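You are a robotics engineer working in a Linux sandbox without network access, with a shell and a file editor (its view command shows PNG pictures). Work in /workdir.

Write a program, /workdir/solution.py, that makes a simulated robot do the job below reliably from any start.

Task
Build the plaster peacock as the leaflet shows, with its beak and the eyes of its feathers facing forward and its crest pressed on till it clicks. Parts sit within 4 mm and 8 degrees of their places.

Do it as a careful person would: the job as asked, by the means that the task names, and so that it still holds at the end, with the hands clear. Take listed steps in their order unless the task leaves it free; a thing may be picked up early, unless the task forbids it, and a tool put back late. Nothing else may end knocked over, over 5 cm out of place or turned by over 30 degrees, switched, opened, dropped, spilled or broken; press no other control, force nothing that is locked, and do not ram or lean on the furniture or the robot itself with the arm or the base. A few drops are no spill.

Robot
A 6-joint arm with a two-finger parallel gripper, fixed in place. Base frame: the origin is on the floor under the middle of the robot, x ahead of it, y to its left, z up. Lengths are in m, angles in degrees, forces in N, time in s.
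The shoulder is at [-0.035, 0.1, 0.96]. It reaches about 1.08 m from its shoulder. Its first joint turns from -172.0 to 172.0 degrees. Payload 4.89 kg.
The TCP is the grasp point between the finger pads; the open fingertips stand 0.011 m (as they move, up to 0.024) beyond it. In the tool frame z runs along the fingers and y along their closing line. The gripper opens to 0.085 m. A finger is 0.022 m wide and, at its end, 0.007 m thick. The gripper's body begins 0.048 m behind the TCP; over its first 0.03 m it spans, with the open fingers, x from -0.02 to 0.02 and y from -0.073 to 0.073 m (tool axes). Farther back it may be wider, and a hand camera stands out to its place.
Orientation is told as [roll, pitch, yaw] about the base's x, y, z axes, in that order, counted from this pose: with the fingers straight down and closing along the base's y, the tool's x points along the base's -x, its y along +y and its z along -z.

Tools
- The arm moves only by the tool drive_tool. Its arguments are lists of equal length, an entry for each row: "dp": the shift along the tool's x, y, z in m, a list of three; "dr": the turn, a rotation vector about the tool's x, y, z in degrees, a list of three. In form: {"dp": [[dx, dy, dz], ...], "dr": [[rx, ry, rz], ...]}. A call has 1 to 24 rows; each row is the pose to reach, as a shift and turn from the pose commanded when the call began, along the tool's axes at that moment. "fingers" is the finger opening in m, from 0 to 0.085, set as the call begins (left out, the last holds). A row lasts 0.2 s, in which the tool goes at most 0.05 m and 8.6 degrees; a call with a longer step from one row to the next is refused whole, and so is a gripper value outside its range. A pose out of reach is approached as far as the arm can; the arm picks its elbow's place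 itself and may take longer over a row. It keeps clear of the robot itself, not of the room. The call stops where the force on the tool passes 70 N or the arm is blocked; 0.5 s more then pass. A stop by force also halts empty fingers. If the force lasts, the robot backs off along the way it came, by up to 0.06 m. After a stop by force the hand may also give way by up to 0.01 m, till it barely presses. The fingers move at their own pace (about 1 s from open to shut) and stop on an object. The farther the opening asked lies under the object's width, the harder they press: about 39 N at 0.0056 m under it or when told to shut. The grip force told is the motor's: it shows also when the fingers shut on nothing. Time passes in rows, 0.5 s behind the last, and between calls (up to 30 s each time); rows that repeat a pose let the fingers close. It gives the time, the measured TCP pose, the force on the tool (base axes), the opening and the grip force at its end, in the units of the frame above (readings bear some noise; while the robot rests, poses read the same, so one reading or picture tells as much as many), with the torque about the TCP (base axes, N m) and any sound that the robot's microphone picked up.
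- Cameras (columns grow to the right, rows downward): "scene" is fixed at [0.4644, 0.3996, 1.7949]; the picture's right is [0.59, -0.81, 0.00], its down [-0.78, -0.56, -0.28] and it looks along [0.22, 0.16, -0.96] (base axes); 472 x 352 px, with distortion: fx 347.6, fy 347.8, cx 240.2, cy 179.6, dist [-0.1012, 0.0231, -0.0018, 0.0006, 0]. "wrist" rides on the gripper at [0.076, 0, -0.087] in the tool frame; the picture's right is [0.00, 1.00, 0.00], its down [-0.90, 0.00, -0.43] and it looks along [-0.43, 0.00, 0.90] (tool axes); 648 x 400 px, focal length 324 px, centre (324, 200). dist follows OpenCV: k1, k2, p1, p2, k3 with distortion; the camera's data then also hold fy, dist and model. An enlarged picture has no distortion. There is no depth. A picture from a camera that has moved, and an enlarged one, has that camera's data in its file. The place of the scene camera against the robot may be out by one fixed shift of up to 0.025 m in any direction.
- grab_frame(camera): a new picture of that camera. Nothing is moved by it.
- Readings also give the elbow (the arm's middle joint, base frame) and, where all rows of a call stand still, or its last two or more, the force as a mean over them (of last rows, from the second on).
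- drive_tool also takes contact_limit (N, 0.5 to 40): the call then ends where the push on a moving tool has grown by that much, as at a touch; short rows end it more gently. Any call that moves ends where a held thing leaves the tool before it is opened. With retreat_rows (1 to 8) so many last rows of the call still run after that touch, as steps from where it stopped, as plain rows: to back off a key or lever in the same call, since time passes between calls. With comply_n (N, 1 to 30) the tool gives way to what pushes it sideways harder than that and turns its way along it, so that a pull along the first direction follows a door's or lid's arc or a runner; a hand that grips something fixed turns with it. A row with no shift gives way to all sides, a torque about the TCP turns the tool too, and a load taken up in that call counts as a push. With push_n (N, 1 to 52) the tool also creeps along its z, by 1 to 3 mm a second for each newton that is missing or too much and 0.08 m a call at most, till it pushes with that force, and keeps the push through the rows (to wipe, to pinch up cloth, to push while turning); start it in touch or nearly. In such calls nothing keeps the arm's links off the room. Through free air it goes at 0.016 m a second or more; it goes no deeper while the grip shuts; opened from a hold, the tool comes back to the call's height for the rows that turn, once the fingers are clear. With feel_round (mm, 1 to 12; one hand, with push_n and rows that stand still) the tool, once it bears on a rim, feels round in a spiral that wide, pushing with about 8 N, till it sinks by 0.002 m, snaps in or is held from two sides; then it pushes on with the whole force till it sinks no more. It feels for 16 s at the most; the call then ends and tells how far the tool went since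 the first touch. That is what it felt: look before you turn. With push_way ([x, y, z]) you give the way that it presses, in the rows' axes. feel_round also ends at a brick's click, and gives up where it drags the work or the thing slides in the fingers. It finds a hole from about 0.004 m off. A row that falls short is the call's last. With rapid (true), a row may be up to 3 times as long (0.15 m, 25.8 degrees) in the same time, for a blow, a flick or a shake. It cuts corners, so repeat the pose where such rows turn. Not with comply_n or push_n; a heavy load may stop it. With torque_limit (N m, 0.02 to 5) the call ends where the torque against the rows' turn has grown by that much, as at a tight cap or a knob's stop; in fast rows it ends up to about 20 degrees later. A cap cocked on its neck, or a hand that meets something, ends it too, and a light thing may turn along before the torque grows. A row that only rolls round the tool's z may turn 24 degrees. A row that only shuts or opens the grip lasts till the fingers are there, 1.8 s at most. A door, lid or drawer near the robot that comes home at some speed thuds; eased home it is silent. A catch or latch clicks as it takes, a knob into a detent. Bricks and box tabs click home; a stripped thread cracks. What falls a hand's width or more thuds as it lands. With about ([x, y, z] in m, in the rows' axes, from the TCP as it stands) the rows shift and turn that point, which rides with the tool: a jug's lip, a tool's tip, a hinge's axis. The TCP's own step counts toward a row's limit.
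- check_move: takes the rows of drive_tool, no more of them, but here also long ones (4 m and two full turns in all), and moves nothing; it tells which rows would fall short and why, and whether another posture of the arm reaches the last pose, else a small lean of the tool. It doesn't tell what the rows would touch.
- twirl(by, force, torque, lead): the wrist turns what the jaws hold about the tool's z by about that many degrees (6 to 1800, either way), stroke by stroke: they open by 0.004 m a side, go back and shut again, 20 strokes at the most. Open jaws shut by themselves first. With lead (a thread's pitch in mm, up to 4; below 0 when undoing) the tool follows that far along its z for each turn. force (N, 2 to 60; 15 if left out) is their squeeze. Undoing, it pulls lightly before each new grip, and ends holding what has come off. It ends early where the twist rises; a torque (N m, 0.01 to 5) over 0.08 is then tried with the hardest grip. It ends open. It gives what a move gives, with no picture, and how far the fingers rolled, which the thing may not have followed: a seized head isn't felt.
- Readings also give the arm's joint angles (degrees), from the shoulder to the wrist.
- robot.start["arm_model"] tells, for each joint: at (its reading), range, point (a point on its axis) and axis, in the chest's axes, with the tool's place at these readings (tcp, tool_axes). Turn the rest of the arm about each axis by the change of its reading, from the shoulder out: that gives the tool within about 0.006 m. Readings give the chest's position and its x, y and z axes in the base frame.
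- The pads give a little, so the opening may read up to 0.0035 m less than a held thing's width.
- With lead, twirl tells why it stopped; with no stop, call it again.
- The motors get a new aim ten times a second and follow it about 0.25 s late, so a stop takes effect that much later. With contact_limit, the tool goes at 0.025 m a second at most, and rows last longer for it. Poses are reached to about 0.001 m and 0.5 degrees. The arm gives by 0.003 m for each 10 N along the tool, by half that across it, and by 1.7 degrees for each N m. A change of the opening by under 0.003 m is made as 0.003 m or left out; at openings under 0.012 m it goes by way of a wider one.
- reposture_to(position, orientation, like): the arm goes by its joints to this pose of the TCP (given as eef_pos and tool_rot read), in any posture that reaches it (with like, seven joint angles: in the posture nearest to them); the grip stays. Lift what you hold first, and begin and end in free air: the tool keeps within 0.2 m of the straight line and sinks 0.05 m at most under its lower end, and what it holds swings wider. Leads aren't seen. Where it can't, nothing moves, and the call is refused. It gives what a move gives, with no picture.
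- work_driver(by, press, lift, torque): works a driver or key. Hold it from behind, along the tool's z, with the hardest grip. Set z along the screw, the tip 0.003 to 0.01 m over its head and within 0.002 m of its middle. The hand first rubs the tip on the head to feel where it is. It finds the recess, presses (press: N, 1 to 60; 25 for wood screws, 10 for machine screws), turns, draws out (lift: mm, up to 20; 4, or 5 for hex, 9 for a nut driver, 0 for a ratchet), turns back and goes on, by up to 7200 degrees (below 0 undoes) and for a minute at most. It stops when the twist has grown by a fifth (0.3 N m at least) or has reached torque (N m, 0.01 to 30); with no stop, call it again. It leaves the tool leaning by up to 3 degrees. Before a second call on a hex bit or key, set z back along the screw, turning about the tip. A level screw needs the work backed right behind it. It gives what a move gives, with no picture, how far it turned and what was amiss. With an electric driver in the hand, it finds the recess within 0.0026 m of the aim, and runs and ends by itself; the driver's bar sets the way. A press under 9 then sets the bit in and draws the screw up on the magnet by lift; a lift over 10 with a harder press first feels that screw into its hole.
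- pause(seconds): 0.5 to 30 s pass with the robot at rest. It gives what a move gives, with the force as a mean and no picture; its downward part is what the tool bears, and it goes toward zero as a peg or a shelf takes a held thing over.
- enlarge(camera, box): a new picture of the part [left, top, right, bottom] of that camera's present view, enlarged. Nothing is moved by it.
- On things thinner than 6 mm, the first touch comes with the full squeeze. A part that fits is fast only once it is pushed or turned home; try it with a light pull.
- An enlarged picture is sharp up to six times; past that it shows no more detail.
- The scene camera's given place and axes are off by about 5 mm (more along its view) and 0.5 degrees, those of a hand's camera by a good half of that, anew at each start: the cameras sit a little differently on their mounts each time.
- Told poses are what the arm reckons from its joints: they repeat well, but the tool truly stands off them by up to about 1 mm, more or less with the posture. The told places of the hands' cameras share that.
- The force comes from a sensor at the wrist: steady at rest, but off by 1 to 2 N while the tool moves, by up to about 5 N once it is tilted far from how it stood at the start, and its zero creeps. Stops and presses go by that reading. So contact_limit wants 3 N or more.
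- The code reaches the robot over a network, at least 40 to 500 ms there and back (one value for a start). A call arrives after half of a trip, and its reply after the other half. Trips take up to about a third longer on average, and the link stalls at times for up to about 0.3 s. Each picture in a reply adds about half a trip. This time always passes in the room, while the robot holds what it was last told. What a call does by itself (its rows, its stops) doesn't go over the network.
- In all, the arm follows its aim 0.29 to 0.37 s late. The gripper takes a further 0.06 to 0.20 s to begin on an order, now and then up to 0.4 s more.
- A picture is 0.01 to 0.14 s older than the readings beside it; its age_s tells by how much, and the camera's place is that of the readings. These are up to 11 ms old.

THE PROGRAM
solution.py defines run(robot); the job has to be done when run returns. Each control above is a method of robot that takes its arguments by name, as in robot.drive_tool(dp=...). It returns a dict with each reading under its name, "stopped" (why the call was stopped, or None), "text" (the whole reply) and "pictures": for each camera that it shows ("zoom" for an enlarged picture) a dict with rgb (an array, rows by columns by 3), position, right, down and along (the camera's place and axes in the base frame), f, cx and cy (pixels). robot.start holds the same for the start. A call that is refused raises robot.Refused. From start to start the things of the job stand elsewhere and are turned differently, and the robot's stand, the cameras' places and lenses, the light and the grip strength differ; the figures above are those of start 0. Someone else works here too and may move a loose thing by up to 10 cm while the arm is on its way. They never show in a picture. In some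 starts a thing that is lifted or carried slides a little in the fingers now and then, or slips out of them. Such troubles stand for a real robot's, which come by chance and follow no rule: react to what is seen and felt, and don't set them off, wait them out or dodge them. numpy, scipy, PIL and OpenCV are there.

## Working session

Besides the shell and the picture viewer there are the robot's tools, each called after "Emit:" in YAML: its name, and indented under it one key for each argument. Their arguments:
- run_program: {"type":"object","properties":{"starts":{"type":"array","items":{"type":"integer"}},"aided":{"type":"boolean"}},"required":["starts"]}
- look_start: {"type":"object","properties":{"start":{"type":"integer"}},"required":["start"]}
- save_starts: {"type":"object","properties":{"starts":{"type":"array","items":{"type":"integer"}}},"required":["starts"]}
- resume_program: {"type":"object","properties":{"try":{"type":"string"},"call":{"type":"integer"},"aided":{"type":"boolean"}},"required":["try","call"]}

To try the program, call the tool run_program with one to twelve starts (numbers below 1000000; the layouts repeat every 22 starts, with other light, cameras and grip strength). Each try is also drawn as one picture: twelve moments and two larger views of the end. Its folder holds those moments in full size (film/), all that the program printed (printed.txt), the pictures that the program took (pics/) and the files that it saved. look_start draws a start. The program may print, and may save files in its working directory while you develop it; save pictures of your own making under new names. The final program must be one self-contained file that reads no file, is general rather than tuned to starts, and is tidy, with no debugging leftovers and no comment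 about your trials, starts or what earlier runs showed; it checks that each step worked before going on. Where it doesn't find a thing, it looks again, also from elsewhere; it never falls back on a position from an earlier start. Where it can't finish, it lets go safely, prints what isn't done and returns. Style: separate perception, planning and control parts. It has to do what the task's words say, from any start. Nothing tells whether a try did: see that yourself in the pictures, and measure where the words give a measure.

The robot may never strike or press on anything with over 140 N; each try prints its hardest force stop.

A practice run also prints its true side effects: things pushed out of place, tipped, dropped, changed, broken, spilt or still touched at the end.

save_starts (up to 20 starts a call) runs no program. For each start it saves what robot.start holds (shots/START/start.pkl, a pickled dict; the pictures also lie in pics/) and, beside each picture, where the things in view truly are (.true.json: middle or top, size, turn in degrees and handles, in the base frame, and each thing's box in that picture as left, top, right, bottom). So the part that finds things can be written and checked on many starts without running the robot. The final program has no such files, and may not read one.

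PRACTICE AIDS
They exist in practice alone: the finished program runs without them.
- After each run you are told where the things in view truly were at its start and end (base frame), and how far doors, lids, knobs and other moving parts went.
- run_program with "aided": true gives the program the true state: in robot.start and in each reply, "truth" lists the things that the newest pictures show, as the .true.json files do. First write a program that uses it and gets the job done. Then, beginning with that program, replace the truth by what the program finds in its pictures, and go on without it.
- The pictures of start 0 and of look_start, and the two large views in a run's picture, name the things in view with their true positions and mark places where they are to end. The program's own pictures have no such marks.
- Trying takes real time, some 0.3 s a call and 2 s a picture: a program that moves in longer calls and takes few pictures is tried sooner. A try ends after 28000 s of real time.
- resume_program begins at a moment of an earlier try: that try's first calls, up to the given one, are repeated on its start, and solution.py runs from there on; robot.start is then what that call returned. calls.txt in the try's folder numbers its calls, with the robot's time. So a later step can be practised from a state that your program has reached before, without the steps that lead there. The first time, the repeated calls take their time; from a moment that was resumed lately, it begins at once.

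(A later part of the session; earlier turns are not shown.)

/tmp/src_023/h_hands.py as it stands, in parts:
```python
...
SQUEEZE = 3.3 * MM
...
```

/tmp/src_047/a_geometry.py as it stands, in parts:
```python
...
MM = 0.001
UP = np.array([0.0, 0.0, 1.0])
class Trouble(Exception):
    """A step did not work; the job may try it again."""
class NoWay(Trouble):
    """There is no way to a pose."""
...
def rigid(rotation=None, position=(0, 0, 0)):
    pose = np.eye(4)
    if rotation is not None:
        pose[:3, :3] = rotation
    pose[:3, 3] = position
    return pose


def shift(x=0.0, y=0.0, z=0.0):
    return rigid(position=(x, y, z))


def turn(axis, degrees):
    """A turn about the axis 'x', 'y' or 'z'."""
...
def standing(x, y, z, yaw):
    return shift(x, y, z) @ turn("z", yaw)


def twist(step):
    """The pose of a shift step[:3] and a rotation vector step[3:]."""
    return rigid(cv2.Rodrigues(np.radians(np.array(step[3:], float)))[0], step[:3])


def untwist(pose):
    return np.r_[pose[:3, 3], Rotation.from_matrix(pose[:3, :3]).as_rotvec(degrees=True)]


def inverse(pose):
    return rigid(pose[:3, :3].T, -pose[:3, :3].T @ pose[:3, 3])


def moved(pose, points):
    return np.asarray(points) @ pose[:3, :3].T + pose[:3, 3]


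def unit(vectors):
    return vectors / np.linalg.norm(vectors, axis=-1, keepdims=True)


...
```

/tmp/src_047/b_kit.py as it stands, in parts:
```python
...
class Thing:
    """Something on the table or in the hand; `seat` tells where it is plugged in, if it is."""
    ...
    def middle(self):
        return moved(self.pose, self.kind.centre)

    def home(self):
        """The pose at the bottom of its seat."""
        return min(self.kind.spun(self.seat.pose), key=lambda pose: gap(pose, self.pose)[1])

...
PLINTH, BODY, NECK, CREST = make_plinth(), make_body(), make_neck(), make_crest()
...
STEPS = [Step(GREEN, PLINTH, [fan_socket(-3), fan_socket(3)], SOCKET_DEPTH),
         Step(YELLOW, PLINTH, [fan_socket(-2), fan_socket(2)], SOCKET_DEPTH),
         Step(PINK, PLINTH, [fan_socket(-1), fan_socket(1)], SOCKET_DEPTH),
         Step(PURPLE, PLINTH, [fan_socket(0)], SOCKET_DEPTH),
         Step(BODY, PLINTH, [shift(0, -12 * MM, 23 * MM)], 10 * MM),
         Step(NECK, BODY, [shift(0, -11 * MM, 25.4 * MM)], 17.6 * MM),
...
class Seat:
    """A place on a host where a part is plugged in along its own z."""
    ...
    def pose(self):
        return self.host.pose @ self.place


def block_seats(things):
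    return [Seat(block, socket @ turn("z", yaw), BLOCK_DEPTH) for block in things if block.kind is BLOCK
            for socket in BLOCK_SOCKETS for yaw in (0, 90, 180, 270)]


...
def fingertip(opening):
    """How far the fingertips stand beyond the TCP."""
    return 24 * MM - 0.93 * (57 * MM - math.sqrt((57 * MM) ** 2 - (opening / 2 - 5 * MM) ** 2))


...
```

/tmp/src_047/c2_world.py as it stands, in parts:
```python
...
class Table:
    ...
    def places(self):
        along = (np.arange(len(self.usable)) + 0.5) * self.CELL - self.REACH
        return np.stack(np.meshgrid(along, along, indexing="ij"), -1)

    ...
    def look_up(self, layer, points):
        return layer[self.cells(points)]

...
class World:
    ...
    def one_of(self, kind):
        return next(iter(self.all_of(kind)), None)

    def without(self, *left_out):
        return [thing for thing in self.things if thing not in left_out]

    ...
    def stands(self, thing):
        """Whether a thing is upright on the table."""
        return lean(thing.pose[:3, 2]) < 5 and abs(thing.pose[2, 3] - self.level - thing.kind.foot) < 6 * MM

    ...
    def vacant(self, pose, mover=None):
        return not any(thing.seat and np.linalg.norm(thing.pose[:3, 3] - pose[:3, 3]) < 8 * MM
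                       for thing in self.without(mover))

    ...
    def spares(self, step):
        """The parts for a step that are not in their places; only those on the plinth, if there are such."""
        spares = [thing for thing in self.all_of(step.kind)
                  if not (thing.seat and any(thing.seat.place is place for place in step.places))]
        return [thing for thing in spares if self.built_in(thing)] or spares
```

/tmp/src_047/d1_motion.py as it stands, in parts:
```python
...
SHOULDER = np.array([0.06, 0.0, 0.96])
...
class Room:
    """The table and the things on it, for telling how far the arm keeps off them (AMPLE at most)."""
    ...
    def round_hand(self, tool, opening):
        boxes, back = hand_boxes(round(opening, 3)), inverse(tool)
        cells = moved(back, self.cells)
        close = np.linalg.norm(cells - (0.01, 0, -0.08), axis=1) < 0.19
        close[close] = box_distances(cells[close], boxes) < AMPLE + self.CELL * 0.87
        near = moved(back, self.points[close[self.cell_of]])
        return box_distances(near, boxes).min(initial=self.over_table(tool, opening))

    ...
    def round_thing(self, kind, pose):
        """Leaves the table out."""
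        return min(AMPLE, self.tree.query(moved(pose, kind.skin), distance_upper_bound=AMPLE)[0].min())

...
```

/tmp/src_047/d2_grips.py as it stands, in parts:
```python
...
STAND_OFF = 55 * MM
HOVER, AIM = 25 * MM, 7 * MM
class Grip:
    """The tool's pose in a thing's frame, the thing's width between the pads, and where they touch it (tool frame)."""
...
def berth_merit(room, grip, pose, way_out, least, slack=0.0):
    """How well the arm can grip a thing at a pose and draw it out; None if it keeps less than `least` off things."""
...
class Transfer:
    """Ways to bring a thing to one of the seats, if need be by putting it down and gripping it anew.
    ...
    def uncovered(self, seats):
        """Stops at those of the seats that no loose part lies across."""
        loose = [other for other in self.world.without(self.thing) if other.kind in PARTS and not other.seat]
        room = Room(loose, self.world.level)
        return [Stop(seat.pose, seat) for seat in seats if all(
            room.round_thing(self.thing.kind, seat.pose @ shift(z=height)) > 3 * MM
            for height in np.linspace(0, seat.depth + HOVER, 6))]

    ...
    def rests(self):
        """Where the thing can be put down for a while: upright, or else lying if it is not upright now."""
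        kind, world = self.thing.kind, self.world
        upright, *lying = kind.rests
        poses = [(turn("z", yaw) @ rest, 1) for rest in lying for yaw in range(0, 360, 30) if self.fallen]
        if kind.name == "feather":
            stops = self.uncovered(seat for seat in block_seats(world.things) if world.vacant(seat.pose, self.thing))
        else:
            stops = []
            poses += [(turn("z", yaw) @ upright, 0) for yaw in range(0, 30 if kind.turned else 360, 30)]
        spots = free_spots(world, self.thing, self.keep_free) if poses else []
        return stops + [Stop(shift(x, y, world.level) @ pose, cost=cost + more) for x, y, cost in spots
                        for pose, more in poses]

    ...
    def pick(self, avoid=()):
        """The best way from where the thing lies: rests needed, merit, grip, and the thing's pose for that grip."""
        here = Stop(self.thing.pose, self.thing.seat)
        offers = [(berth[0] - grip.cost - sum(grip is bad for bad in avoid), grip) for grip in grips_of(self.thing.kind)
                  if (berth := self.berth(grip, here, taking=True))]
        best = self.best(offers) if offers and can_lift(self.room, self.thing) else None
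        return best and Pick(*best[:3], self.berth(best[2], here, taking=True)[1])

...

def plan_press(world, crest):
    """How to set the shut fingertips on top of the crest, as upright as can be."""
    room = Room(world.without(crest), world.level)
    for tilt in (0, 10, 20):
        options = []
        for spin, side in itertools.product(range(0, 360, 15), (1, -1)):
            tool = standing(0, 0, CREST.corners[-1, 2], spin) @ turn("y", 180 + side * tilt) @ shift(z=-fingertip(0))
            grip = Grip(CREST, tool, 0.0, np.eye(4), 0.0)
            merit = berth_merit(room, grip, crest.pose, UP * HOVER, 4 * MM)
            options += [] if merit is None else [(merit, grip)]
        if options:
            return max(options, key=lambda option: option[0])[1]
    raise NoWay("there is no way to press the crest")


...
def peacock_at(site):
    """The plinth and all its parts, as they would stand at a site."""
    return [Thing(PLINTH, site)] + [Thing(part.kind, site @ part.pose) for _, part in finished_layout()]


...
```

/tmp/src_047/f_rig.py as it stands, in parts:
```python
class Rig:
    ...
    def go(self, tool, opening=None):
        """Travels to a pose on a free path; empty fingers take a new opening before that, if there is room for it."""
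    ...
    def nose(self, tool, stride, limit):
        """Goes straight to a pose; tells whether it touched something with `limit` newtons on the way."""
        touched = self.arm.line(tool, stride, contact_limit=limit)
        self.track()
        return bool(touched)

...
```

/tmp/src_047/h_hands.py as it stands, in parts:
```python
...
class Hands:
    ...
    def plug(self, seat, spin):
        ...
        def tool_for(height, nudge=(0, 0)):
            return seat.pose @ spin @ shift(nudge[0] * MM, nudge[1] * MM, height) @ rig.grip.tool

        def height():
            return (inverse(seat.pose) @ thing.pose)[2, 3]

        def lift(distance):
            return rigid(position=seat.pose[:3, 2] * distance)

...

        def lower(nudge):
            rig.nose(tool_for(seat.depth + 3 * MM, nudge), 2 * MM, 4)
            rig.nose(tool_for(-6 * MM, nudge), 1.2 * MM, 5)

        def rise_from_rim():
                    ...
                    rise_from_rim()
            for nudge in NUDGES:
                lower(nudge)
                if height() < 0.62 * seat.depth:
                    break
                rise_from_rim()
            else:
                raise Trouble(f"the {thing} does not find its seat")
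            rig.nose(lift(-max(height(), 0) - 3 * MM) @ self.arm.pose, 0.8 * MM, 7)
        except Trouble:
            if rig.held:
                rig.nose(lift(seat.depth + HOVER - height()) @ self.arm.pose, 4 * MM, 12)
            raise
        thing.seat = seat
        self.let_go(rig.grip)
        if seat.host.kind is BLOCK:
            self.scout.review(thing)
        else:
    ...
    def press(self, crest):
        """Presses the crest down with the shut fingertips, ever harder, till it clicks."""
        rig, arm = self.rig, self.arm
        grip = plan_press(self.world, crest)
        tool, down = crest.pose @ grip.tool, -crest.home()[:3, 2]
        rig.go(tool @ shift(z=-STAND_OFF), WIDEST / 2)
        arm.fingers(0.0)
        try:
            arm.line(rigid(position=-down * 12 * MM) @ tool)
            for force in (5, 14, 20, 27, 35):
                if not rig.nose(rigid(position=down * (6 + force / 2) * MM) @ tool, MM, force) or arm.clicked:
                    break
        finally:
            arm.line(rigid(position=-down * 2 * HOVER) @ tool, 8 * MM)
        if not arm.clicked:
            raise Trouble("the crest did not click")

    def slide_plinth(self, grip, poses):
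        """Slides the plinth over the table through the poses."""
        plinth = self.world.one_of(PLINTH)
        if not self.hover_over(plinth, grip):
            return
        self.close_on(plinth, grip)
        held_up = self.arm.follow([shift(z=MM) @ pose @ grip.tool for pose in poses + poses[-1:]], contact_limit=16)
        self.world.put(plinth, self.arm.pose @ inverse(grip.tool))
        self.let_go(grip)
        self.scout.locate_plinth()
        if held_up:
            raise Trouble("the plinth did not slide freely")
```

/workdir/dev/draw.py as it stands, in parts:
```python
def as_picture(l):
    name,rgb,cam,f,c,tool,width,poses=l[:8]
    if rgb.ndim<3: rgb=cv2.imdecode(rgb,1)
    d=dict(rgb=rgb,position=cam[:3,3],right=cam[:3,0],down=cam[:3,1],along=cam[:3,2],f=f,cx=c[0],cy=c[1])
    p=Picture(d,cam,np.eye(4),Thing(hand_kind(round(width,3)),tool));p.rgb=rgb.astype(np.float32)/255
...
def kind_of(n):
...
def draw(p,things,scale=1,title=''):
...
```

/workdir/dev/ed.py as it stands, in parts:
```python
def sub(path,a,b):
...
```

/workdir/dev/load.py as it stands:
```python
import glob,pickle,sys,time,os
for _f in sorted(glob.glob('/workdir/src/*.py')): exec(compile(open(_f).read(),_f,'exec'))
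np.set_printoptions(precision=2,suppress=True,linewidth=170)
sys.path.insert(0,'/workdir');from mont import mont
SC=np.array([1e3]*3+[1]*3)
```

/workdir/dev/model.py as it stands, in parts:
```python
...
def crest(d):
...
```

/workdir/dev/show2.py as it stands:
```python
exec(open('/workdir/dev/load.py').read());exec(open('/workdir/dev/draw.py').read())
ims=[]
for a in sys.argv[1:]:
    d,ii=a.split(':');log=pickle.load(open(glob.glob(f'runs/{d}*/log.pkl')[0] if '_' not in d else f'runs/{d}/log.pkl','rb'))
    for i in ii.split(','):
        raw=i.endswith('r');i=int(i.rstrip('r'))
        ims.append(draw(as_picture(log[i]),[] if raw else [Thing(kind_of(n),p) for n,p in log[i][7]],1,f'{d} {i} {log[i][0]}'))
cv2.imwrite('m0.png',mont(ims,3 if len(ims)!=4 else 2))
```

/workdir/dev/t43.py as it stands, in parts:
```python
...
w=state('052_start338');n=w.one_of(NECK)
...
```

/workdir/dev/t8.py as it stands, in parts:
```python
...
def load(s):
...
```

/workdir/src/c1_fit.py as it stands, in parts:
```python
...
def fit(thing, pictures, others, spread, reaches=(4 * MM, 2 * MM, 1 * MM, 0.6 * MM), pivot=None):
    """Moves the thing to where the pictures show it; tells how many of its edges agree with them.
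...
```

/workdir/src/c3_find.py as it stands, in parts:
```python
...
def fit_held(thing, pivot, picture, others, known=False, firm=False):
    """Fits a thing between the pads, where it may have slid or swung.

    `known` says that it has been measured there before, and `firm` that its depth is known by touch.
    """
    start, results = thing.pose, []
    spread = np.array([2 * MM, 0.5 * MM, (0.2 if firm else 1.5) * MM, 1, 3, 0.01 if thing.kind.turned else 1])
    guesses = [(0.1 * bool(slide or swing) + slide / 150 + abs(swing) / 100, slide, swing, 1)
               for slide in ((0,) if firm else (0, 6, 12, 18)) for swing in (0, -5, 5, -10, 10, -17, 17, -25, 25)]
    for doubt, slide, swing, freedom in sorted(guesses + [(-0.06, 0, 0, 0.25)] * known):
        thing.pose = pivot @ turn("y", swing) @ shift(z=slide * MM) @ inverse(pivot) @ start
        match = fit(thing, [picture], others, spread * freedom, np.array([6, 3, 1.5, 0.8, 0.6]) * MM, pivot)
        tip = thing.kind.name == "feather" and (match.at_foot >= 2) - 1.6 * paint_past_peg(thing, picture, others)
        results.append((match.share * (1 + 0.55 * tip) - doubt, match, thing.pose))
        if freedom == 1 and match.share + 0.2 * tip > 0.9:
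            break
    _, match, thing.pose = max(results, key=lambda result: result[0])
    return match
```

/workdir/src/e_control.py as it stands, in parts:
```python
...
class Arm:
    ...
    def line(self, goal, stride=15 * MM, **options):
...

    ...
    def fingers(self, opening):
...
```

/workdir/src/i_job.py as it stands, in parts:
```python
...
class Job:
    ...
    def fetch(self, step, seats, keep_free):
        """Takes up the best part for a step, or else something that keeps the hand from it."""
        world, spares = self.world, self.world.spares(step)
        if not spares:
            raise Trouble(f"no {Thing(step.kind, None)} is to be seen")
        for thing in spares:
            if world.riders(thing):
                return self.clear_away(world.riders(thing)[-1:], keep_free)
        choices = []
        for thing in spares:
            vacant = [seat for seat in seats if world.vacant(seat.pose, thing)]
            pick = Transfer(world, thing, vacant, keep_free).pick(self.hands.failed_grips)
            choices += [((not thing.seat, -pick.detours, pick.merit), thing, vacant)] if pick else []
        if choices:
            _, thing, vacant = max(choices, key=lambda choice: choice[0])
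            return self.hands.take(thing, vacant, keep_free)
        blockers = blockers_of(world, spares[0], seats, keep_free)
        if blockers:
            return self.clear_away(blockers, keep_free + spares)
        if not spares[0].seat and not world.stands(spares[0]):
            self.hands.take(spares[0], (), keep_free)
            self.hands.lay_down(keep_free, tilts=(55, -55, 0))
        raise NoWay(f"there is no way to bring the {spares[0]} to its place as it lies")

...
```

```bash
cd /workdir && export OMP_NUM_THREADS=1; cp -r src /tmp/src_049; cat > /tmp/e1.py <<'EOF'
exec(open('/workdir/dev/ed.py').read())
sub('c3_find.py','''    guesses = [(0.1 * bool(slide or swing) + slide / 150 + abs(swing) / 100, slide, swing, 1)
               for slide in ((0,) if firm else (0, 6, 12, 18)) for swing in (0, -5, 5, -10, 10, -17, 17, -25, 25)]
    for doubt, slide, swing, freedom in sorted(guesses + [(-0.06, 0, 0, 0.25)] * known):
        thing.pose = pivot @ turn("y", swing) @ shift(z=slide * MM) @ inverse(pivot) @ start
''','''    guesses = [(0.1 * bool(slide or swing) + slide / 150 + abs(swing) / 100, slide, swing, hinge, 1)
               for slide in ((0,) if firm else (0, 6, 12, 18)) for swing in (0, -5, 5, -10, 10, -17, 17, -25, 25)
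               for hinge in ((0, 30) if slide and abs(swing) > 5 else (0,))]
    for doubt, slide, swing, hinge, freedom in sorted(guesses + [(-0.06, 0, 0, 0, 0.25)] * known):
        move = shift(z=hinge * MM) @ turn("y", swing) @ shift(z=(slide - hinge) * MM)
        thing.pose = pivot @ move @ inverse(pivot) @ start
''')
sub('h_hands.py','''            rig.nose(tool_for(-6 * MM, nudge), 1.2 * MM, 5)
''','''            return rig.nose(tool_for(-6 * MM, nudge), 1.2 * MM, 5)
''')
sub('h_hands.py','''                lower(nudge)
                if height() < 0.62''','''                touched = lower(nudge)
                if height() < 0.62''')
sub('h_hands.py','''            rig.nose(lift(-max(height(), 0) - 3 * MM) @ self.arm.pose, 0.8 * MM, 7)
''','''            if not rig.nose(lift(-max(height(), 0) - 3 * MM) @ self.arm.pose, 0.8 * MM, 7) and not touched:
                raise Trouble(f"the {thing} did not meet the bottom of its seat")
''')
sub('d2_grips.py','''            stops = self.uncovered(seat for seat in block_seats(world.things) if world.vacant(seat.pose, self.thing))
''','''            stops = self.uncovered(seat for seat in block_seats(world.things) if world.vacant(seat.pose, self.thing))
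            for stop, hemmed_in in itertools.product(stops, set(self.keep_free) & set(world.things)):
                stop.cost += 15 * max(0.2 - math.dist(stop.pose[:2, 3], hemmed_in.middle[:2]), 0)
''')
sub('d2_grips.py','''def plan_press(world, crest):
    """How to set the shut fingertips on top of the crest, as upright as can be."""
    room = Room(world.without(crest), world.level)
    for tilt in (0, 10, 20):
        options = []
        for spin, side in itertools.product(range(0, 360, 15), (1, -1)):
            tool = standing(0, 0, CREST.corners[-1, 2], spin) @ turn("y", 180 + side * tilt) @ shift(z=-fingertip(0))
            grip = Grip(CREST, tool, 0.0, np.eye(4), 0.0)
            merit = berth_merit(room, grip, crest.pose, UP * HOVER, 4 * MM)
            options += [] if merit is None else [(merit, grip)]
        if options:
            return max(options, key=lambda option: option[0])[1]
    raise NoWay("there is no way to press the crest")
''','''def fingertips_on(room, spot, way_out, opening, least):
    """The tool's pose with the shut fingertips on a spot, as upright as can be; None if there is no room for it."""
    for tilt in (0, 10, 20):
        options = []
        for spin, side in itertools.product(range(0, 360, 15), (1, -1)):
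            tool = turn("z", spin) @ turn("y", 180 + side * tilt) @ shift(z=-fingertip(0))
            grip = Grip(None, tool, 0.0, np.eye(4), 0.0)
            grip.opening = opening
            merit = berth_merit(room, grip, spot, way_out, least)
            options += [] if merit is None else [(merit, spot @ tool)]
        if options:
            return max(options, key=lambda option: option[0])[1]
    return None


def plan_press(world, crest):
    """The tool's pose with the shut fingertips on top of the crest."""
    room, top = Room(world.without(crest), world.level), crest.pose @ shift(z=CREST.corners[-1, 2])
    tool = fingertips_on(room, top, UP * HOVER, 22 * MM, 4 * MM)
    if tool is None:
        raise NoWay("there is no way to press the crest")
    return tool


def plan_drag(world, thing):
    """The tool's pose with the shut fingertips on a loose thing, and the shift that draws it farthest into the open."""
    room, open_table = Room(world.without(thing), world.level), world.table.room(world.without(thing))
    skin, options = moved(thing.pose, thing.kind.skin), []
    least = min(room.round_thing(thing.kind, thing.pose), 4 * MM) - MM
    for yaw, length in itertools.product(range(0, 360, 15), (0.04, 0.07)):
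        way = moved(turn("z", yaw), (length, 0, 0))
        passed = [rigid(position=way * share) @ thing.pose for share in np.linspace(0.2, 1, 5)]
        if all(room.round_thing(thing.kind, pose) > least for pose in passed):
            reach = math.dist((thing.middle + way)[:2], SHOULDER[:2])
            free = np.minimum(world.table.look_up(open_table, skin + way), 0.06)
            options.append((free.min() + free.mean() - length / 5 - max(abs(reach - 0.66) - 0.14, 0), way))
    for (_, way), lead in itertools.product(sorted(options, key=lambda option: -option[0])[:6], (0, 6 * MM)):
        top = skin[np.linalg.norm((skin - thing.middle - unit(way) * lead)[:, :2], axis=1) < 9 * MM, 2].max()
        tool = fingertips_on(room, shift(*(thing.middle + unit(way) * lead)[:2], top), way, 0.0, 2 * MM)
        if tool is not None:
            return tool, way
    raise NoWay(f"there is no way to get at the {thing}")
''')
sub('h_hands.py','''        rig, arm = self.rig, self.arm
        grip = plan_press(self.world, crest)
        tool, down = crest.pose @ grip.tool, -crest.home()[:3, 2]
''','''        rig, arm = self.rig, self.arm
        tool, down = plan_press(self.world, crest), -crest.home()[:3, 2]
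''')
sub('h_hands.py','''    def slide_plinth(self''','''    def drag(self, thing):
        """Draws a thing that the fingers cannot get round into the open, lightly, under their shut tips."""
        rig, arm = self.rig, self.arm
        tool, way = plan_drag(self.world, thing)
        rig.go(tool @ shift(z=-STAND_OFF), 2 * SQUEEZE + 12 * MM)
        arm.fingers(0.0)
        arm.line(tool @ shift(z=-10 * MM))
        if rig.nose(shift(z=-6 * MM) @ tool, MM, 3):
            arm.line(rigid(position=way) @ arm.pose, 4 * MM, push_n=4)
        arm.line(arm.pose @ shift(z=-STAND_OFF), 8 * MM)

    def slide_plinth(self''')
sub('i_job.py','''        if not spares[0].seat and not world.stands(spares[0]):
''','''        if not spares[0].seat and not Transfer(world, spares[0], (), keep_free).pick():
            self.hands.drag(spares[0])
        elif not spares[0].seat and not world.stands(spares[0]):
''')
EOF
python /tmp/e1.py; cat >> dev/t43.py <<'EOF'
t0=time.time();tool,way=plan_drag(w,n);print(tool,way,time.time()-t0,Room(w.without(n),w.level).round_hand(tool,0))
n.pose=rigid(position=way)@n.pose
p=Transfer(w,n,[Seat(w.one_of(BODY),STEPS[5].places[0],STEPS[5].depth)],peacock_at(w.one_of(PLINTH).pose)).pick();print(p and p[:2])
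EOF
python dev/t43.py | tail -7; python dev/res.py 052_start338; sed -n '/^class Path/,$p' src/d1_motion.py
```

```text
  (np.float64(0.0), None, 1.7, np.float64(19.4), [0.78, 0.0, -0.62], [-0.0, -0.003, 0.04])
True
[[ 0.71 -0.71 -0.    0.81]
 [-0.71 -0.71  0.    0.28]
 [-0.    0.   -1.    0.78]
 [ 0.    0.    0.    1.  ]] [ 0.02 -0.07  0.  ] 0.3288874626159668 0.012827908665997118
(1, np.float64(2.865620762787088))
[35, 65, 90, 122, 150, 180, 209, 237, 266, 291, 328, 345, 362, 379]
class Path:
    """The way between two poses of the tool.

    It keeps well off all things, as far as that can be had. An empty hand crosses high. A load, given as its kind
    and its pose in the tool frame, stays low and over the table, where it would survive a fall.
    """

    LOW = 0.1

    def __init__(self, room, start, goal, opening, load=None):
        self.room, self.tools, self.opening, self.load = room, (start, goal), opening, load
        self.ends = [posture_at(start), joints_for(goal, 3)]
        if self.ends[1] is None:
            raise NoWay("a pose is out of reach")
        self.tight = [(tool[:3, 3], room.round_robot(joints, opening, load))
                      for tool, joints in zip(self.tools, self.ends)]
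        for margin in (AMPLE, 12 * MM, 6 * MM):
            self.margin, self.floor = margin, 0.15 if margin == AMPLE and not load else 0.0
            self.postures = self.over_the_top()
            if self.postures:
                return
        raise NoWay("no free path")

    def clear(self, *postures):
        for joints in (row for a, b in zip(postures, postures[1:]) for row in joint_rows(a, b, 14 * MM)):
            at = tool_at(joints)[:3, 3]
            if at[2] < self.room.level + self.floor and min(math.dist(at[:2], end[:2]) for end, _ in self.tight) > 0.07:
                return False
            need = min(self.margin, *(0.7 * free + self.margin * 5 * math.dist(at, end) for end, free in self.tight))
            if self.room.round_robot(joints, self.opening, self.load) < need - MM:
                return False
        return True

    def escapes(self, tool, end):
        """The ways back and up from an end, with their lengths."""
        for back, height in itertools.product((0, 0.04, 0.09), (0, 0.04, 0.08, 0.13, 0.2, 0.3)):
            way = [raised(tool @ shift(z=-back), up) for up in sorted({0, height})]
            if (not back or self.margin < AMPLE) and all(step is not None for step in way) and self.clear(end, *way):
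                yield 1.2 * back + height, way

    def over_the_top(self):
        """The postures of a way that rises as far as need be, both ends included; or None."""
        first, last = self.ends
        if self.clear(first, last):
            return [first, last]
        ways = [sorted(self.escapes(tool, end), key=lambda way: way[0]) for tool, end in zip(self.tools, self.ends)]
        for (_, out), (_, home) in sorted(itertools.product(*ways), key=lambda pair: pair[0][0] + pair[1][0]):
            if self.clear(out[-1], home[-1]):
                return [first, *out, *home[::-1], last]
        for (_, out), (_, home) in itertools.product(ways[0][-2:], ways[1][-2:]):
            above = [np.r_[way[-1][0], -5, 90, 85, 90, way[-1][5]] for way in (out, home)]
            if self.clear(out[-1], *above, home[-1]):
                return [first, *out, *above, *home[::-1], last]
        return None

    def low_postures(self, table):
        """Postures all over the table that hold the load low, with the wrist about as at either end."""
        kind, held = self.load
        spots = table.places()[::20, ::20][table.inside[::20, ::20] > 0.07]
        for tool in self.tools:
            pose = tool @ held
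            middle = moved(pose, kind.centre)
            lift = self.room.level + self.LOW - moved(pose, kind.points)[:, 2].min()
            for x, y in [middle[:2], *spots]:
                swing = heading((x, y) - SHOULDER[:2]) - heading(middle - SHOULDER)
                joints = joints_for(standing(x, y, middle[2] + lift, swing) @ rigid(position=-middle) @ tool)
                if joints is not None and self.room.round_robot(joints, self.opening, self.load) >= self.margin:
                    yield joints

    def hazard(self, joints, table):
        """How bad a fall of the load would be."""
        kind, pose = self.load[0], tool_at(joints) @ self.load[1]
        excess = max(moved(pose, kind.points)[:, 2].min() - self.room.level - self.LOW, 0)
        return 1 + (excess / 0.06) ** 2 + 8 * (table.look_up(table.inside, moved(pose, kind.centre)) < 0.04)

    def keep_low(self, table):
        """Goes round things instead of over them, where that is safer for the load."""
        count, hazards = len(self.postures), [self.hazard(joints, table) for joints in self.postures]
        if max(hazards[1:-1], default=0) < 3:
            return
        nodes = np.array(self.postures + list(self.low_postures(table)))
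        hazards = np.array(hazards + [1] * (len(nodes) - count))
        lengths = np.linalg.norm((nodes[:, None] - nodes) * (0.013, 0.01, 0.007, 0.004, 0.004, 0.002), axis=2)
        costs = lengths * (1 + lengths) * (hazards[:, None] + hazards) / 2 + 0.15
        cleared = set(zip(range(count), range(1, count)))
        for _ in range(300):
            way = traced_back(dijkstra(costs, indices=0, return_predecessors=True)[1], count - 1)
            for link in [link for link in zip(way, way[1:]) if link not in cleared]:
                if not self.clear(*nodes[list(link)]):
                    costs[link] = np.inf
                    break
                cleared.add(link)
            else:
                self.postures = list(nodes[way])
                return


def traced_back(parents, node):
    """The nodes from the root of a tree to one of them."""
    way = [node]
    while parents[way[0]] >= 0:
        way.insert(0, parents[way[0]])
    return way


def view_pose(target, distance, bearing, tilt, roll=0.0):
    """The tool pose whose camera looks at the target along a bearing, `tilt` degrees from straight down."""
    camera = standing(*target, bearing) @ turn("y", 180 - tilt) @ turn("z", 90 + roll) @ shift(z=-distance)
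    return camera @ inverse(CAMERA)


def around_shoulder(reach, azimuth, height):
    return moved(standing(*SHOULDER[:2], height, azimuth), (reach, 0, 0))


def overviews(azimuth, level):
    """Three high views that cover the table within reach, round a direction from the shoulder."""
    for side in (-1, 0, 1):
        target = around_shoulder(0.9, azimuth + 17 * side, level)
        sight = target - around_shoulder(0.42, azimuth + 30 * side, level + 0.53)
        yield view_pose(target, np.linalg.norm(sight), heading(sight), lean(-unit(sight)))


def close_views(azimuth, level):
    """Steeper views, from other sides, into what the overviews leave hidden."""
    for reach, side, swing in ((0.85, 0, 0), (0.85, 22, -45), (0.85, -22, 45), (0.85, -22, -25), (0.85, 22, 25),
                               (0.62, 35, 0), (0.62, 0, 0), (0.62, -35, 0), (0.8, 0, 70), (0.8, 0, -70)):
        yield view_pose(around_shoulder(reach, azimuth + side, level), 0.42, azimuth + side + swing, 24)


def calibration_views(target):
    """Views of a point from several sides and distances, two of them rolled."""
    azimuth = heading(target - SHOULDER)
    for distance, swing, tilt, roll in ((0.25, 0, 30, 0), (0.3, -60, 35, 0), (0.4, 0, 35, -80), (0.3, 60, 35, 0),
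                                        (0.3, 0, 30, 80), (0.35, -35, 52, 0), (0.35, 35, 52, 0), (0.3, 0, 55, 0)):
        yield view_pose(target, distance, azimuth + swing, tilt, roll)


def side_views(target, offset):
    """Steep views of a point from all round."""
    for swing, tilt in ((-75, 25), (75, 25), (0, 25), (180, 12), (-45, 40), (45, 40), (0, 50)):
        poses = [view_pose(target, 0.33, heading(target - SHOULDER) + swing + offset, tilt, roll) for roll in (0, 180)]
        yield next((pose for pose in poses if joints_for(pose) is not None), poses[0])


def face_views(thing, target):
    """Slanting views of a thing's front, then of its back, then steeper ones from its sides."""
    backward = heading(thing.pose[:, 1])
    for swing, tilt, rolls in ((25, 50, [0]), (-25, 50, [0]), (0, 35, [0, 180]), (55, 40, [0, 180]),
                               (-55, 40, [0, 180]), (155, 45, [0]), (-155, 45, [0]), (90, 30, [0]), (-90, 30, [0]),
                               (180, 15, [0])):
        poses = [view_pose(target, 0.3, backward + swing, tilt, roll) for roll in rolls]
        yield next((pose for pose in poses if joints_for(pose) is not None), poses[0])
```

```bash
cd /workdir && export OMP_NUM_THREADS=1; python - <<'EOF'
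exec(open('/workdir/dev/ed.py').read())
sub('h_hands.py','2 * SQUEEZE + 12 * MM','WIDEST / 2')
EOF
python dev/res.py 052_start338 345
```

```text
(no output)
```

Emit:
resume_program:
  try: "052_start338"
  call: 345
  aided: true

```text
start 338: the program ran to its end; ended at 924 s after 112 calls; force stops 0; side effects: none; picture: runs/053_start338/film.png
truly, at the start (base frame, m): peacock plinth middle [0.569, 0.575, 0.788], turned -54.0 degrees; peacock body middle [0.467, 0.478, 0.761], turned -139.0 degrees; peacock neck middle [0.801, 0.482, 0.749], turned 149.0 degrees; green tail feather middle [0.39, 0.739, 0.81], turned -50.0 degrees; yellow tail feather middle [0.788, 0.374, 0.81], turned -38.0 degrees; pink tail feather middle [0.312, 0.83, 0.81], turned -50.0 degrees; purple tail feather middle [0.836, 0.337, 0.81], turned -38.0 degrees; pink tail feather middle [0.741, 0.411, 0.81], turned -38.0 degrees; yellow tail feather middle [0.429, 0.693, 0.81], turned -50.0 degrees; green tail feather middle [0.351, 0.784, 0.81], turned -50.0 degrees; peacock crest middle [0.741, 0.266, 0.749], turned -104.0 degrees
truly, at the end (base frame, m): peacock plinth middle [0.57, 0.575, 0.788], turned -53.0 degrees; peacock body middle [0.561, 0.568, 0.784], turned -54.0 degrees; peacock neck middle [0.843, 0.217, 0.749], turned -180.0 degrees; green tail feather middle [0.552, 0.669, 0.821], turned -53.0 degrees; yellow tail feather middle [0.564, 0.652, 0.848], turned -53.0 degrees; pink tail feather middle [0.582, 0.629, 0.866], turned -53.0 degrees; purple tail feather middle [0.604, 0.601, 0.872], turned -53.0 degrees; pink tail feather middle [0.624, 0.571, 0.866], turned -53.0 degrees; yellow tail feather middle [0.642, 0.548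, 0.848], turned -53.0 degrees; green tail feather middle [0.654, 0.531, 0.821], turned -53.0 degrees; peacock crest middle [0.741, 0.266, 0.749], turned -104.0 degrees
Trouble: there is no way to bring the neck to its place as it lies.
Trouble: the neck is hard to make out in the fingers.
The pink feather does not sit right.
Trouble: the neck is hard to make out in the fingers.
Trouble: the plinth's place is unclear.
Trouble: the plinth's place is unclear.
Trouble: there is no way to put the neck down.
Not done: pink feather, neck, crest.
```

```bash
cd /workdir && export OMP_NUM_THREADS=1; grep -v "fit_seated.*feather 0.9" runs/053_start338/debug.txt | cut -c1-200
```

```text
 696 c350     nose drag 3 touched; short by [-0.2  0.2 -7.5 -0.1 -0.2  0.1] F [-0.3 -0.4  0.1]
 706 c352 TROUBLE there is no way to bring the neck to its place as it lies
 706 c352 STOCK
 725 c359     #[0, 1] on_table plinth 0.88/293 [ 0.2  0.5  0.2 -0.2  0.   0. ]  TRUE [-0.5 -0.7  0.1] tilt 0/0.2
 732 c363     #[2, 3] on_table plinth 0.93/329 [-0.1 -0.5  0.3 -0.2 -0.1 -0. ]  TRUE [-0.3 -0.2 -0. ] tilt 0/0.2
 734 c363     #[2, 3] fit_seated body 0.96/183 [ 0.5  1.  -0.9  1.1 -0.6 -0.1]  TRUE [-0.3 -0.2  0.4] tilt 0/1.2
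 747 c369   #7 recognise neck 0.91 at [830.6 259.  748.3] yaw -122 up -0.01
 752 c372     #[4, 6, 9] on_table block 0.95/344 [ 0.5 -0.1  0.1  0.   0.  -0.2] 
 753 c372     #[4, 6, 9] on_table block 0.97/350 [ 0.2 -0.4  0.2  0.   0.  -0. ] 
 753 c372   missing [] blocks 2 corr [ 2.  -1.4 -4.2  0.3  0.2 -0.2]
 756 c372 TAKE neck 1 [830.6 259.  748.3]
 768 c376     #[11] on_table neck 0.94/144 [-0.1  0.6  0.3  0.1  0.1  0.2]  TRUE [-0.6 -0.1  0.1] tilt 91/90.9
 775 c380   close_on neck cost 2.17 tool [-17.1   2.2  35.4  -5.8 -59.8 -10. ] w 21.1/22.6 sq 18
 785 c382     #[12] fit_held neck 0.28/117 [-0.4 -2.8 -1.2 -5.3 -3.  -0.5]  TRUE [2.7 1.  3.6] tilt 91/87.1
 785 c382 TROUBLE the neck is hard to make out in the fingers
 785 c382 STOCK
 821 c389     #[13, 14] on_table plinth 0.74/269 [ 0.1  0.4  0.9  0.1 -0.   0.5]  TRUE [-0.4 -0.4 -0.6] tilt 0/0.1
 837 c393     #[15, 16] on_table plinth 0.93/273 [-0.  -0.4 -0.2 -0.3 -0.1 -0.6]  TRUE [-0.3 -0.3  0.5] tilt 0/0.3
 837 c393     #[15, 16] fit_seated pink feather 0.51/302 [-0.6 -0.7  0.8  0.5  2.8  0.3]  TRUE [-0.9 -0.2  0.4] tilt 23/22.7
 838 c393     #[15, 16] fit_seated yellow feather 0.82/395 [-0.7 -0.7  0.8  0.   3.1 -2.3]  TRUE [-1.2  0.1 -0.1] tilt 43/43.0
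 839 c393     #[15, 16] fit_seated body 0.94/196 [ 0.7  1.1 -1.3  1.1 -0.9  0.1]  TRUE [-0.5 -0.3  1.3] tilt 0/1.3
 865 c402     #[17, 20, 22] on_table block 0.89/284 [-0.1 -0.4 -0.   0.  -0.1 -0.4] 
 866 c402     #[17, 20, 22] on_table block 0.88/286 [-0.4 -0.1  0.3  0.   0.   0.3] 
 866 c402   missing [] blocks 2 corr [ 2.  -1.4 -4.2  0.3  0.2 -0.2]
 866 c402 PUT neck 0
 889 c406     #[24] fit_held neck 0.32/116 [ 2.4 -1.   2.  -4.  -6.5 -0. ]  TRUE [3.1 0.9 0.5] tilt 11/7.6
 889 c406 TROUBLE the neck is hard to make out in the fingers
 889 c406 STOCK
 937 c414     #[25, 26] on_table plinth 0.08/307 [ -6.3  -5.7   0.1  -0.1  -0.2 -11.8]  TRUE [4.7 6.7 0.2] tilt 0/0.2
 960 c420   #27 recognise plinth 0.71 at [570.4 582.2 779.6] yaw -54 up 1.00
 980 c425     #[30, 31] on_table plinth 0.08/318 [ -6.7  -7.7  -0.    0.1  -0.1 -11.3]  TRUE [6.1 7.9 0.3] tilt 0/0.2
 980 c425 TROUBLE the plinth's place is unclear
 980 c425 STOCK
1004 c431     #[32, 33] on_table plinth 0.07/320 [ -5.8  -7.9   0.   -0.   -0.2 -10.8]  TRUE [5.2 7.7 0.2] tilt 0/0.2
1025 c437   #34 recognise plinth 0.72 at [569.  579.6 782.6] yaw -54 up 1.00
1045 c442     #[37, 38] on_table plinth 0.18/353 [  1.7 -11.4   0.2   0.3   0.1   2.6]  TRUE [-0.5  8.1  0.1] tilt 0/0.3
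1045 c442 TROUBLE the plinth's place is unclear
1045 c442 PUT neck 0
1075 c449     #[40] fit_held neck 0.88/139 [-7.  -3.8  3.6 -9.  11.8  2.1]  TRUE [ 1.5 -0.3 -0.6] tilt 15/14.6
1078 c449 TROUBLE there is no way to put the neck down
1095 c452     nose set_down 3 touched; short by [16.2 -0.1 -9.7 -0.   0.   0. ] F [ 3.6  5.5 -1.5]
1109 c457 END
```

View /workdir/runs/053_start338/film.png

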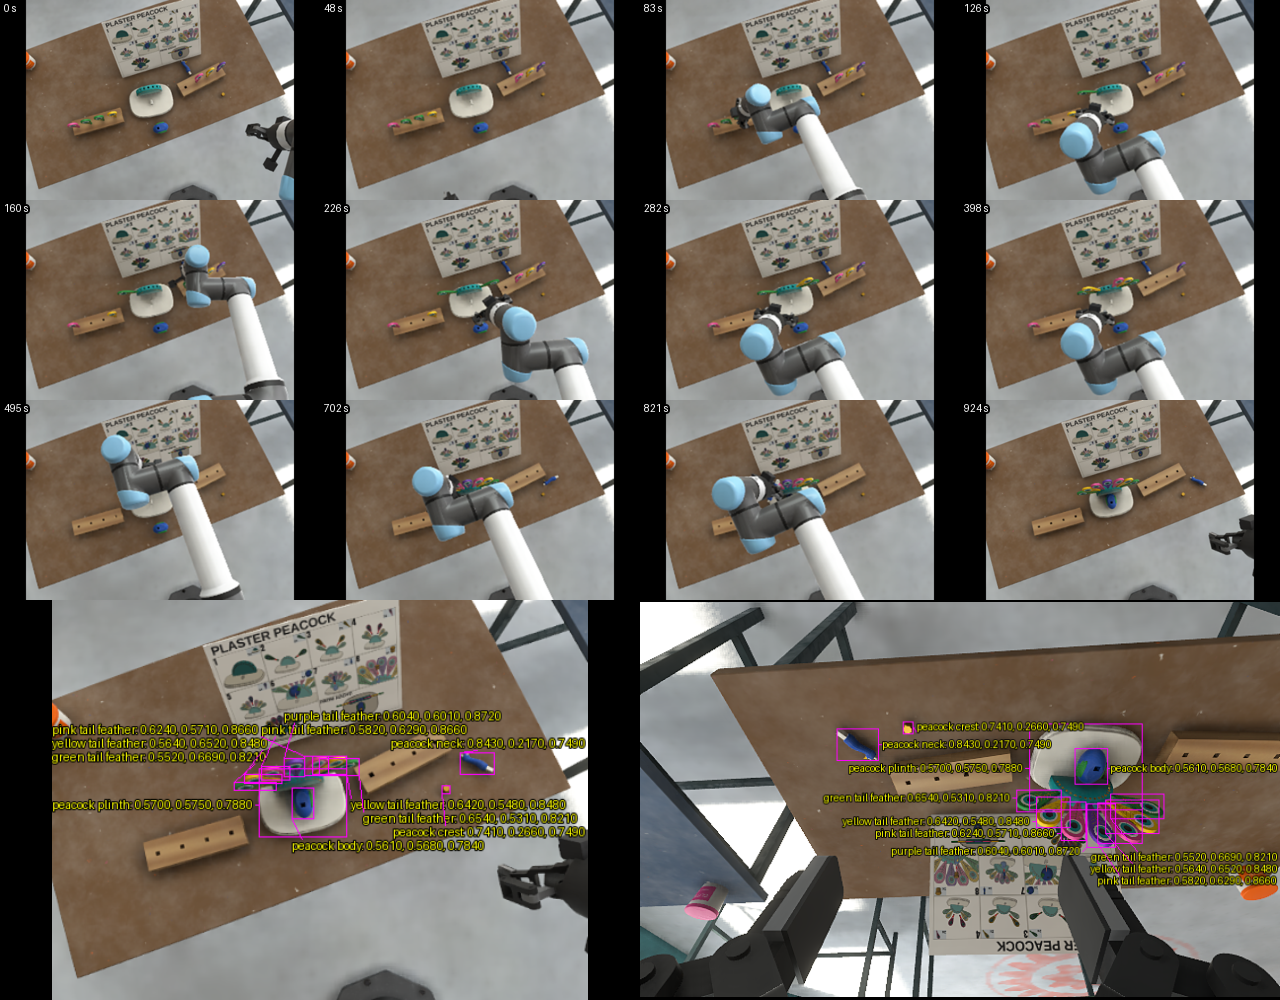

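```bash
cd /workdir && export OMP_NUM_THREADS=1; python dev/show2.py 053_start338:11,12,24,40,25,15
```

```text
(no output)
```

View /workdir/m0.png

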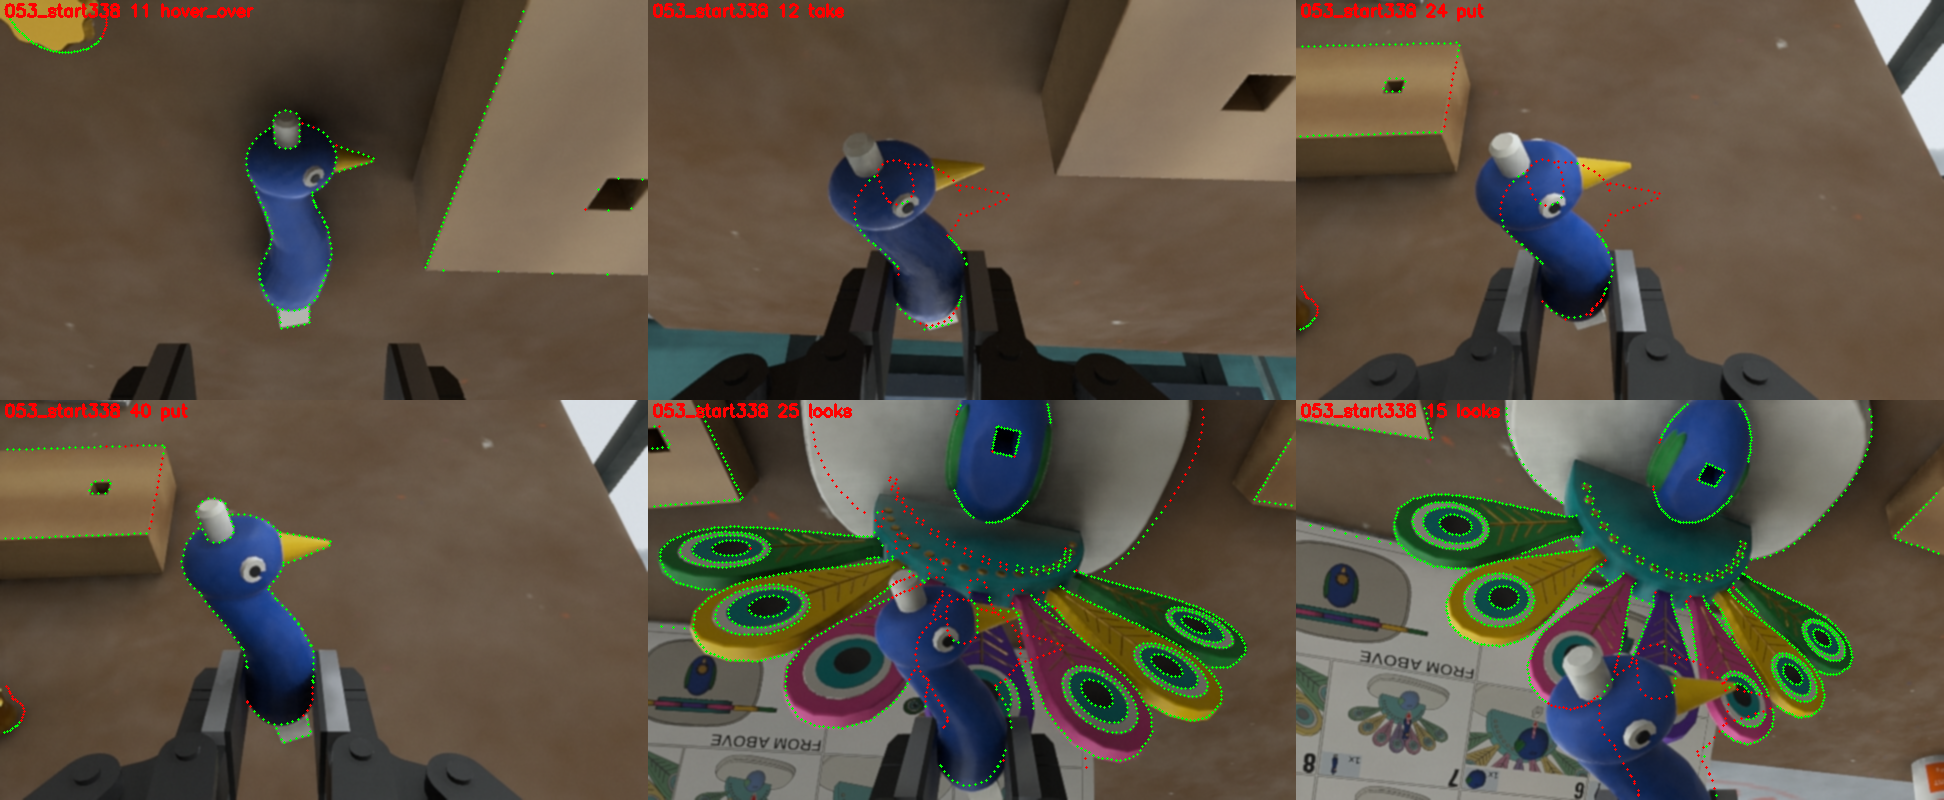

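```bash
cd /workdir && export OMP_NUM_THREADS=1; grep -h "hard to make out" runs/0[345]*/printed.txt | sort | uniq -c; grep -l "hard to make out" runs/0[345]*/printed.txt; cat > dev/t44.py <<'EOF'
exec(open('/workdir/dev/load.py').read());exec(open('/workdir/dev/draw.py').read())
log=pickle.load(open('runs/053_start338/log.pkl','rb'));e=log[12];pic=as_picture(e)
things=[Thing(kind_of(n),p) for n,p in e[7]];t=things[0]
p0=t.pose@inverse(twist(np.array([-0.4,-2.8,-1.2,-5.3,-3.,-0.5])/SC))
pivot=e[5]@shift(z=.0155)
print(moved(inverse(p0),pivot[:3,3])*1e3)
for sp,re in (((2,2,2,8,8,8),(12,8,5,3,1.5,.8)),((3,1,3,10,10,10),(10,6,3,1.5,.8,.6)),((8,2,6,4,12,4),(6,3,1.5,.8,.6))):
  for ax,an in (('x',0),('x',12),('x',-12),('z',12),('z',-12)):
    t.pose=pivot@turn(ax,an)@inverse(pivot)@p0
    m=fit(t,[pic],things,np.array(sp)*(MM,MM,MM,1,1,1),np.array(re)*MM,pivot)
    print(sp,ax,an,'%.2f'%m.share,untwist(inverse(p0)@t.pose)*SC,untwist(inverse(pivot)@t.pose@inverse(p0)@pivot)*SC)
EOF
python dev/t44.py; grep -n "class NoWay" -B6 -A4 src/*.py
```

```text
      1 Trouble: the green feather is hard to make out in the fingers.
      3 Trouble: the neck is hard to make out in the fingers.
      2 Trouble: the pink feather is hard to make out in the fingers.
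runs/035_start233/printed.txt
runs/036_start263/printed.txt
runs/048_start1032/printed.txt
runs/053_start338/printed.txt
[-3.88 -0.38 27.66]
(2, 2, 2, 8, 8, 8) x 0 0.86 [ -2.03  -4.53   1.85 -10.12   2.42   2.48] [  0.93  -0.03  -1.66  -3.05  -0.46 -10.25]
(2, 2, 2, 8, 8, 8) x 12 0.42 [-1.03 -4.23 -0.42 -8.95  2.42  5.95] [ -0.45   0.26   0.28   0.53  -0.67 -10.99]
(2, 2, 2, 8, 8, 8) x -12 0.87 [ -2.06  -4.53   1.89 -10.13   2.42   2.54] [  0.95  -0.02  -1.71  -3.    -0.45 -10.28]
(2, 2, 2, 8, 8, 8) z 12 0.17 [ -0.85  -1.93   1.41  -2.54  -1.55 -56.72] [  1.04  -2.9   -0.64 -50.22   2.03  26.46]
(2, 2, 2, 8, 8, 8) z -12 0.87 [ -2.09  -4.52   1.92 -10.13   2.41   2.52] [  0.97  -0.02  -1.75  -3.02  -0.45 -10.27]
(3, 1, 3, 10, 10, 10) x 0 0.35 [ 0.33 -3.41 -3.06 -6.78 -0.04 22.08] [ -2.49   1.61   1.93  15.8    1.32 -16.8 ]
(3, 1, 3, 10, 10, 10) x 12 0.12 [  0.12   0.17  -6.15  -0.47   9.11 -14.97] [ -2.93  -1.69   6.68 -14.06  -8.85   5.59]
(3, 1, 3, 10, 10, 10) x -12 0.86 [ -2.1   -4.48   2.15 -10.09   2.26   2.44] [  1.11  -0.03  -1.93  -3.05  -0.31 -10.17]
(3, 1, 3, 10, 10, 10) z 12 0.16 [ -2.66   0.3   11.9    1.93  -0.64 -67.43] [  9.31  -3.23  -7.68 -57.39   0.29  35.46]
(3, 1, 3, 10, 10, 10) z -12 0.86 [ -2.12  -4.49   2.18 -10.09   2.26   2.46] [  1.13  -0.01  -1.97  -3.04  -0.3  -10.18]
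(8, 2, 6, 4, 12, 4) x 0 0.37 [-0.56 -4.12 -2.22 -8.46  1.94 12.48] [ -1.86   0.76   1.37   6.47  -0.31 -13.75]
(8, 2, 6, 4, 12, 4) x 12 0.14 [-1.09 -0.2  -2.17  3.88  4.14 20.59] [-0.77  2.66  2.89 19.34 -4.81 -7.68]
(8, 2, 6, 4, 12, 4) x -12 0.86 [ -2.1   -4.49   2.2  -10.09   2.24   2.4 ] [  1.15  -0.02  -1.97  -3.09  -0.28 -10.15]
(8, 2, 6, 4, 12, 4) z 12 0.16 [  2.77   2.28 -13.56   5.06  10.08  -3.56] [ -7.91  -1.35  13.17  -1.56 -10.86   4.43]
(8, 2, 6, 4, 12, 4) z -12 0.86 [ -2.16  -4.45   2.28 -10.06   2.22   2.57] [  1.19  -0.02  -2.07  -2.93  -0.27 -10.2 ]
src/a_geometry.py-24-
src/a_geometry.py-25-
src/a_geometry.py-26-class Trouble(Exception):
src/a_geometry.py-27-    """A step did not work; the job may try it again."""
src/a_geometry.py-28-
src/a_geometry.py-29-
src/a_geometry.py:30:class NoWay(Trouble):
src/a_geometry.py-31-    """There is no way to a pose."""
src/a_geometry.py-32-
src/a_geometry.py-33-
src/a_geometry.py-34-# ============================================================================
```

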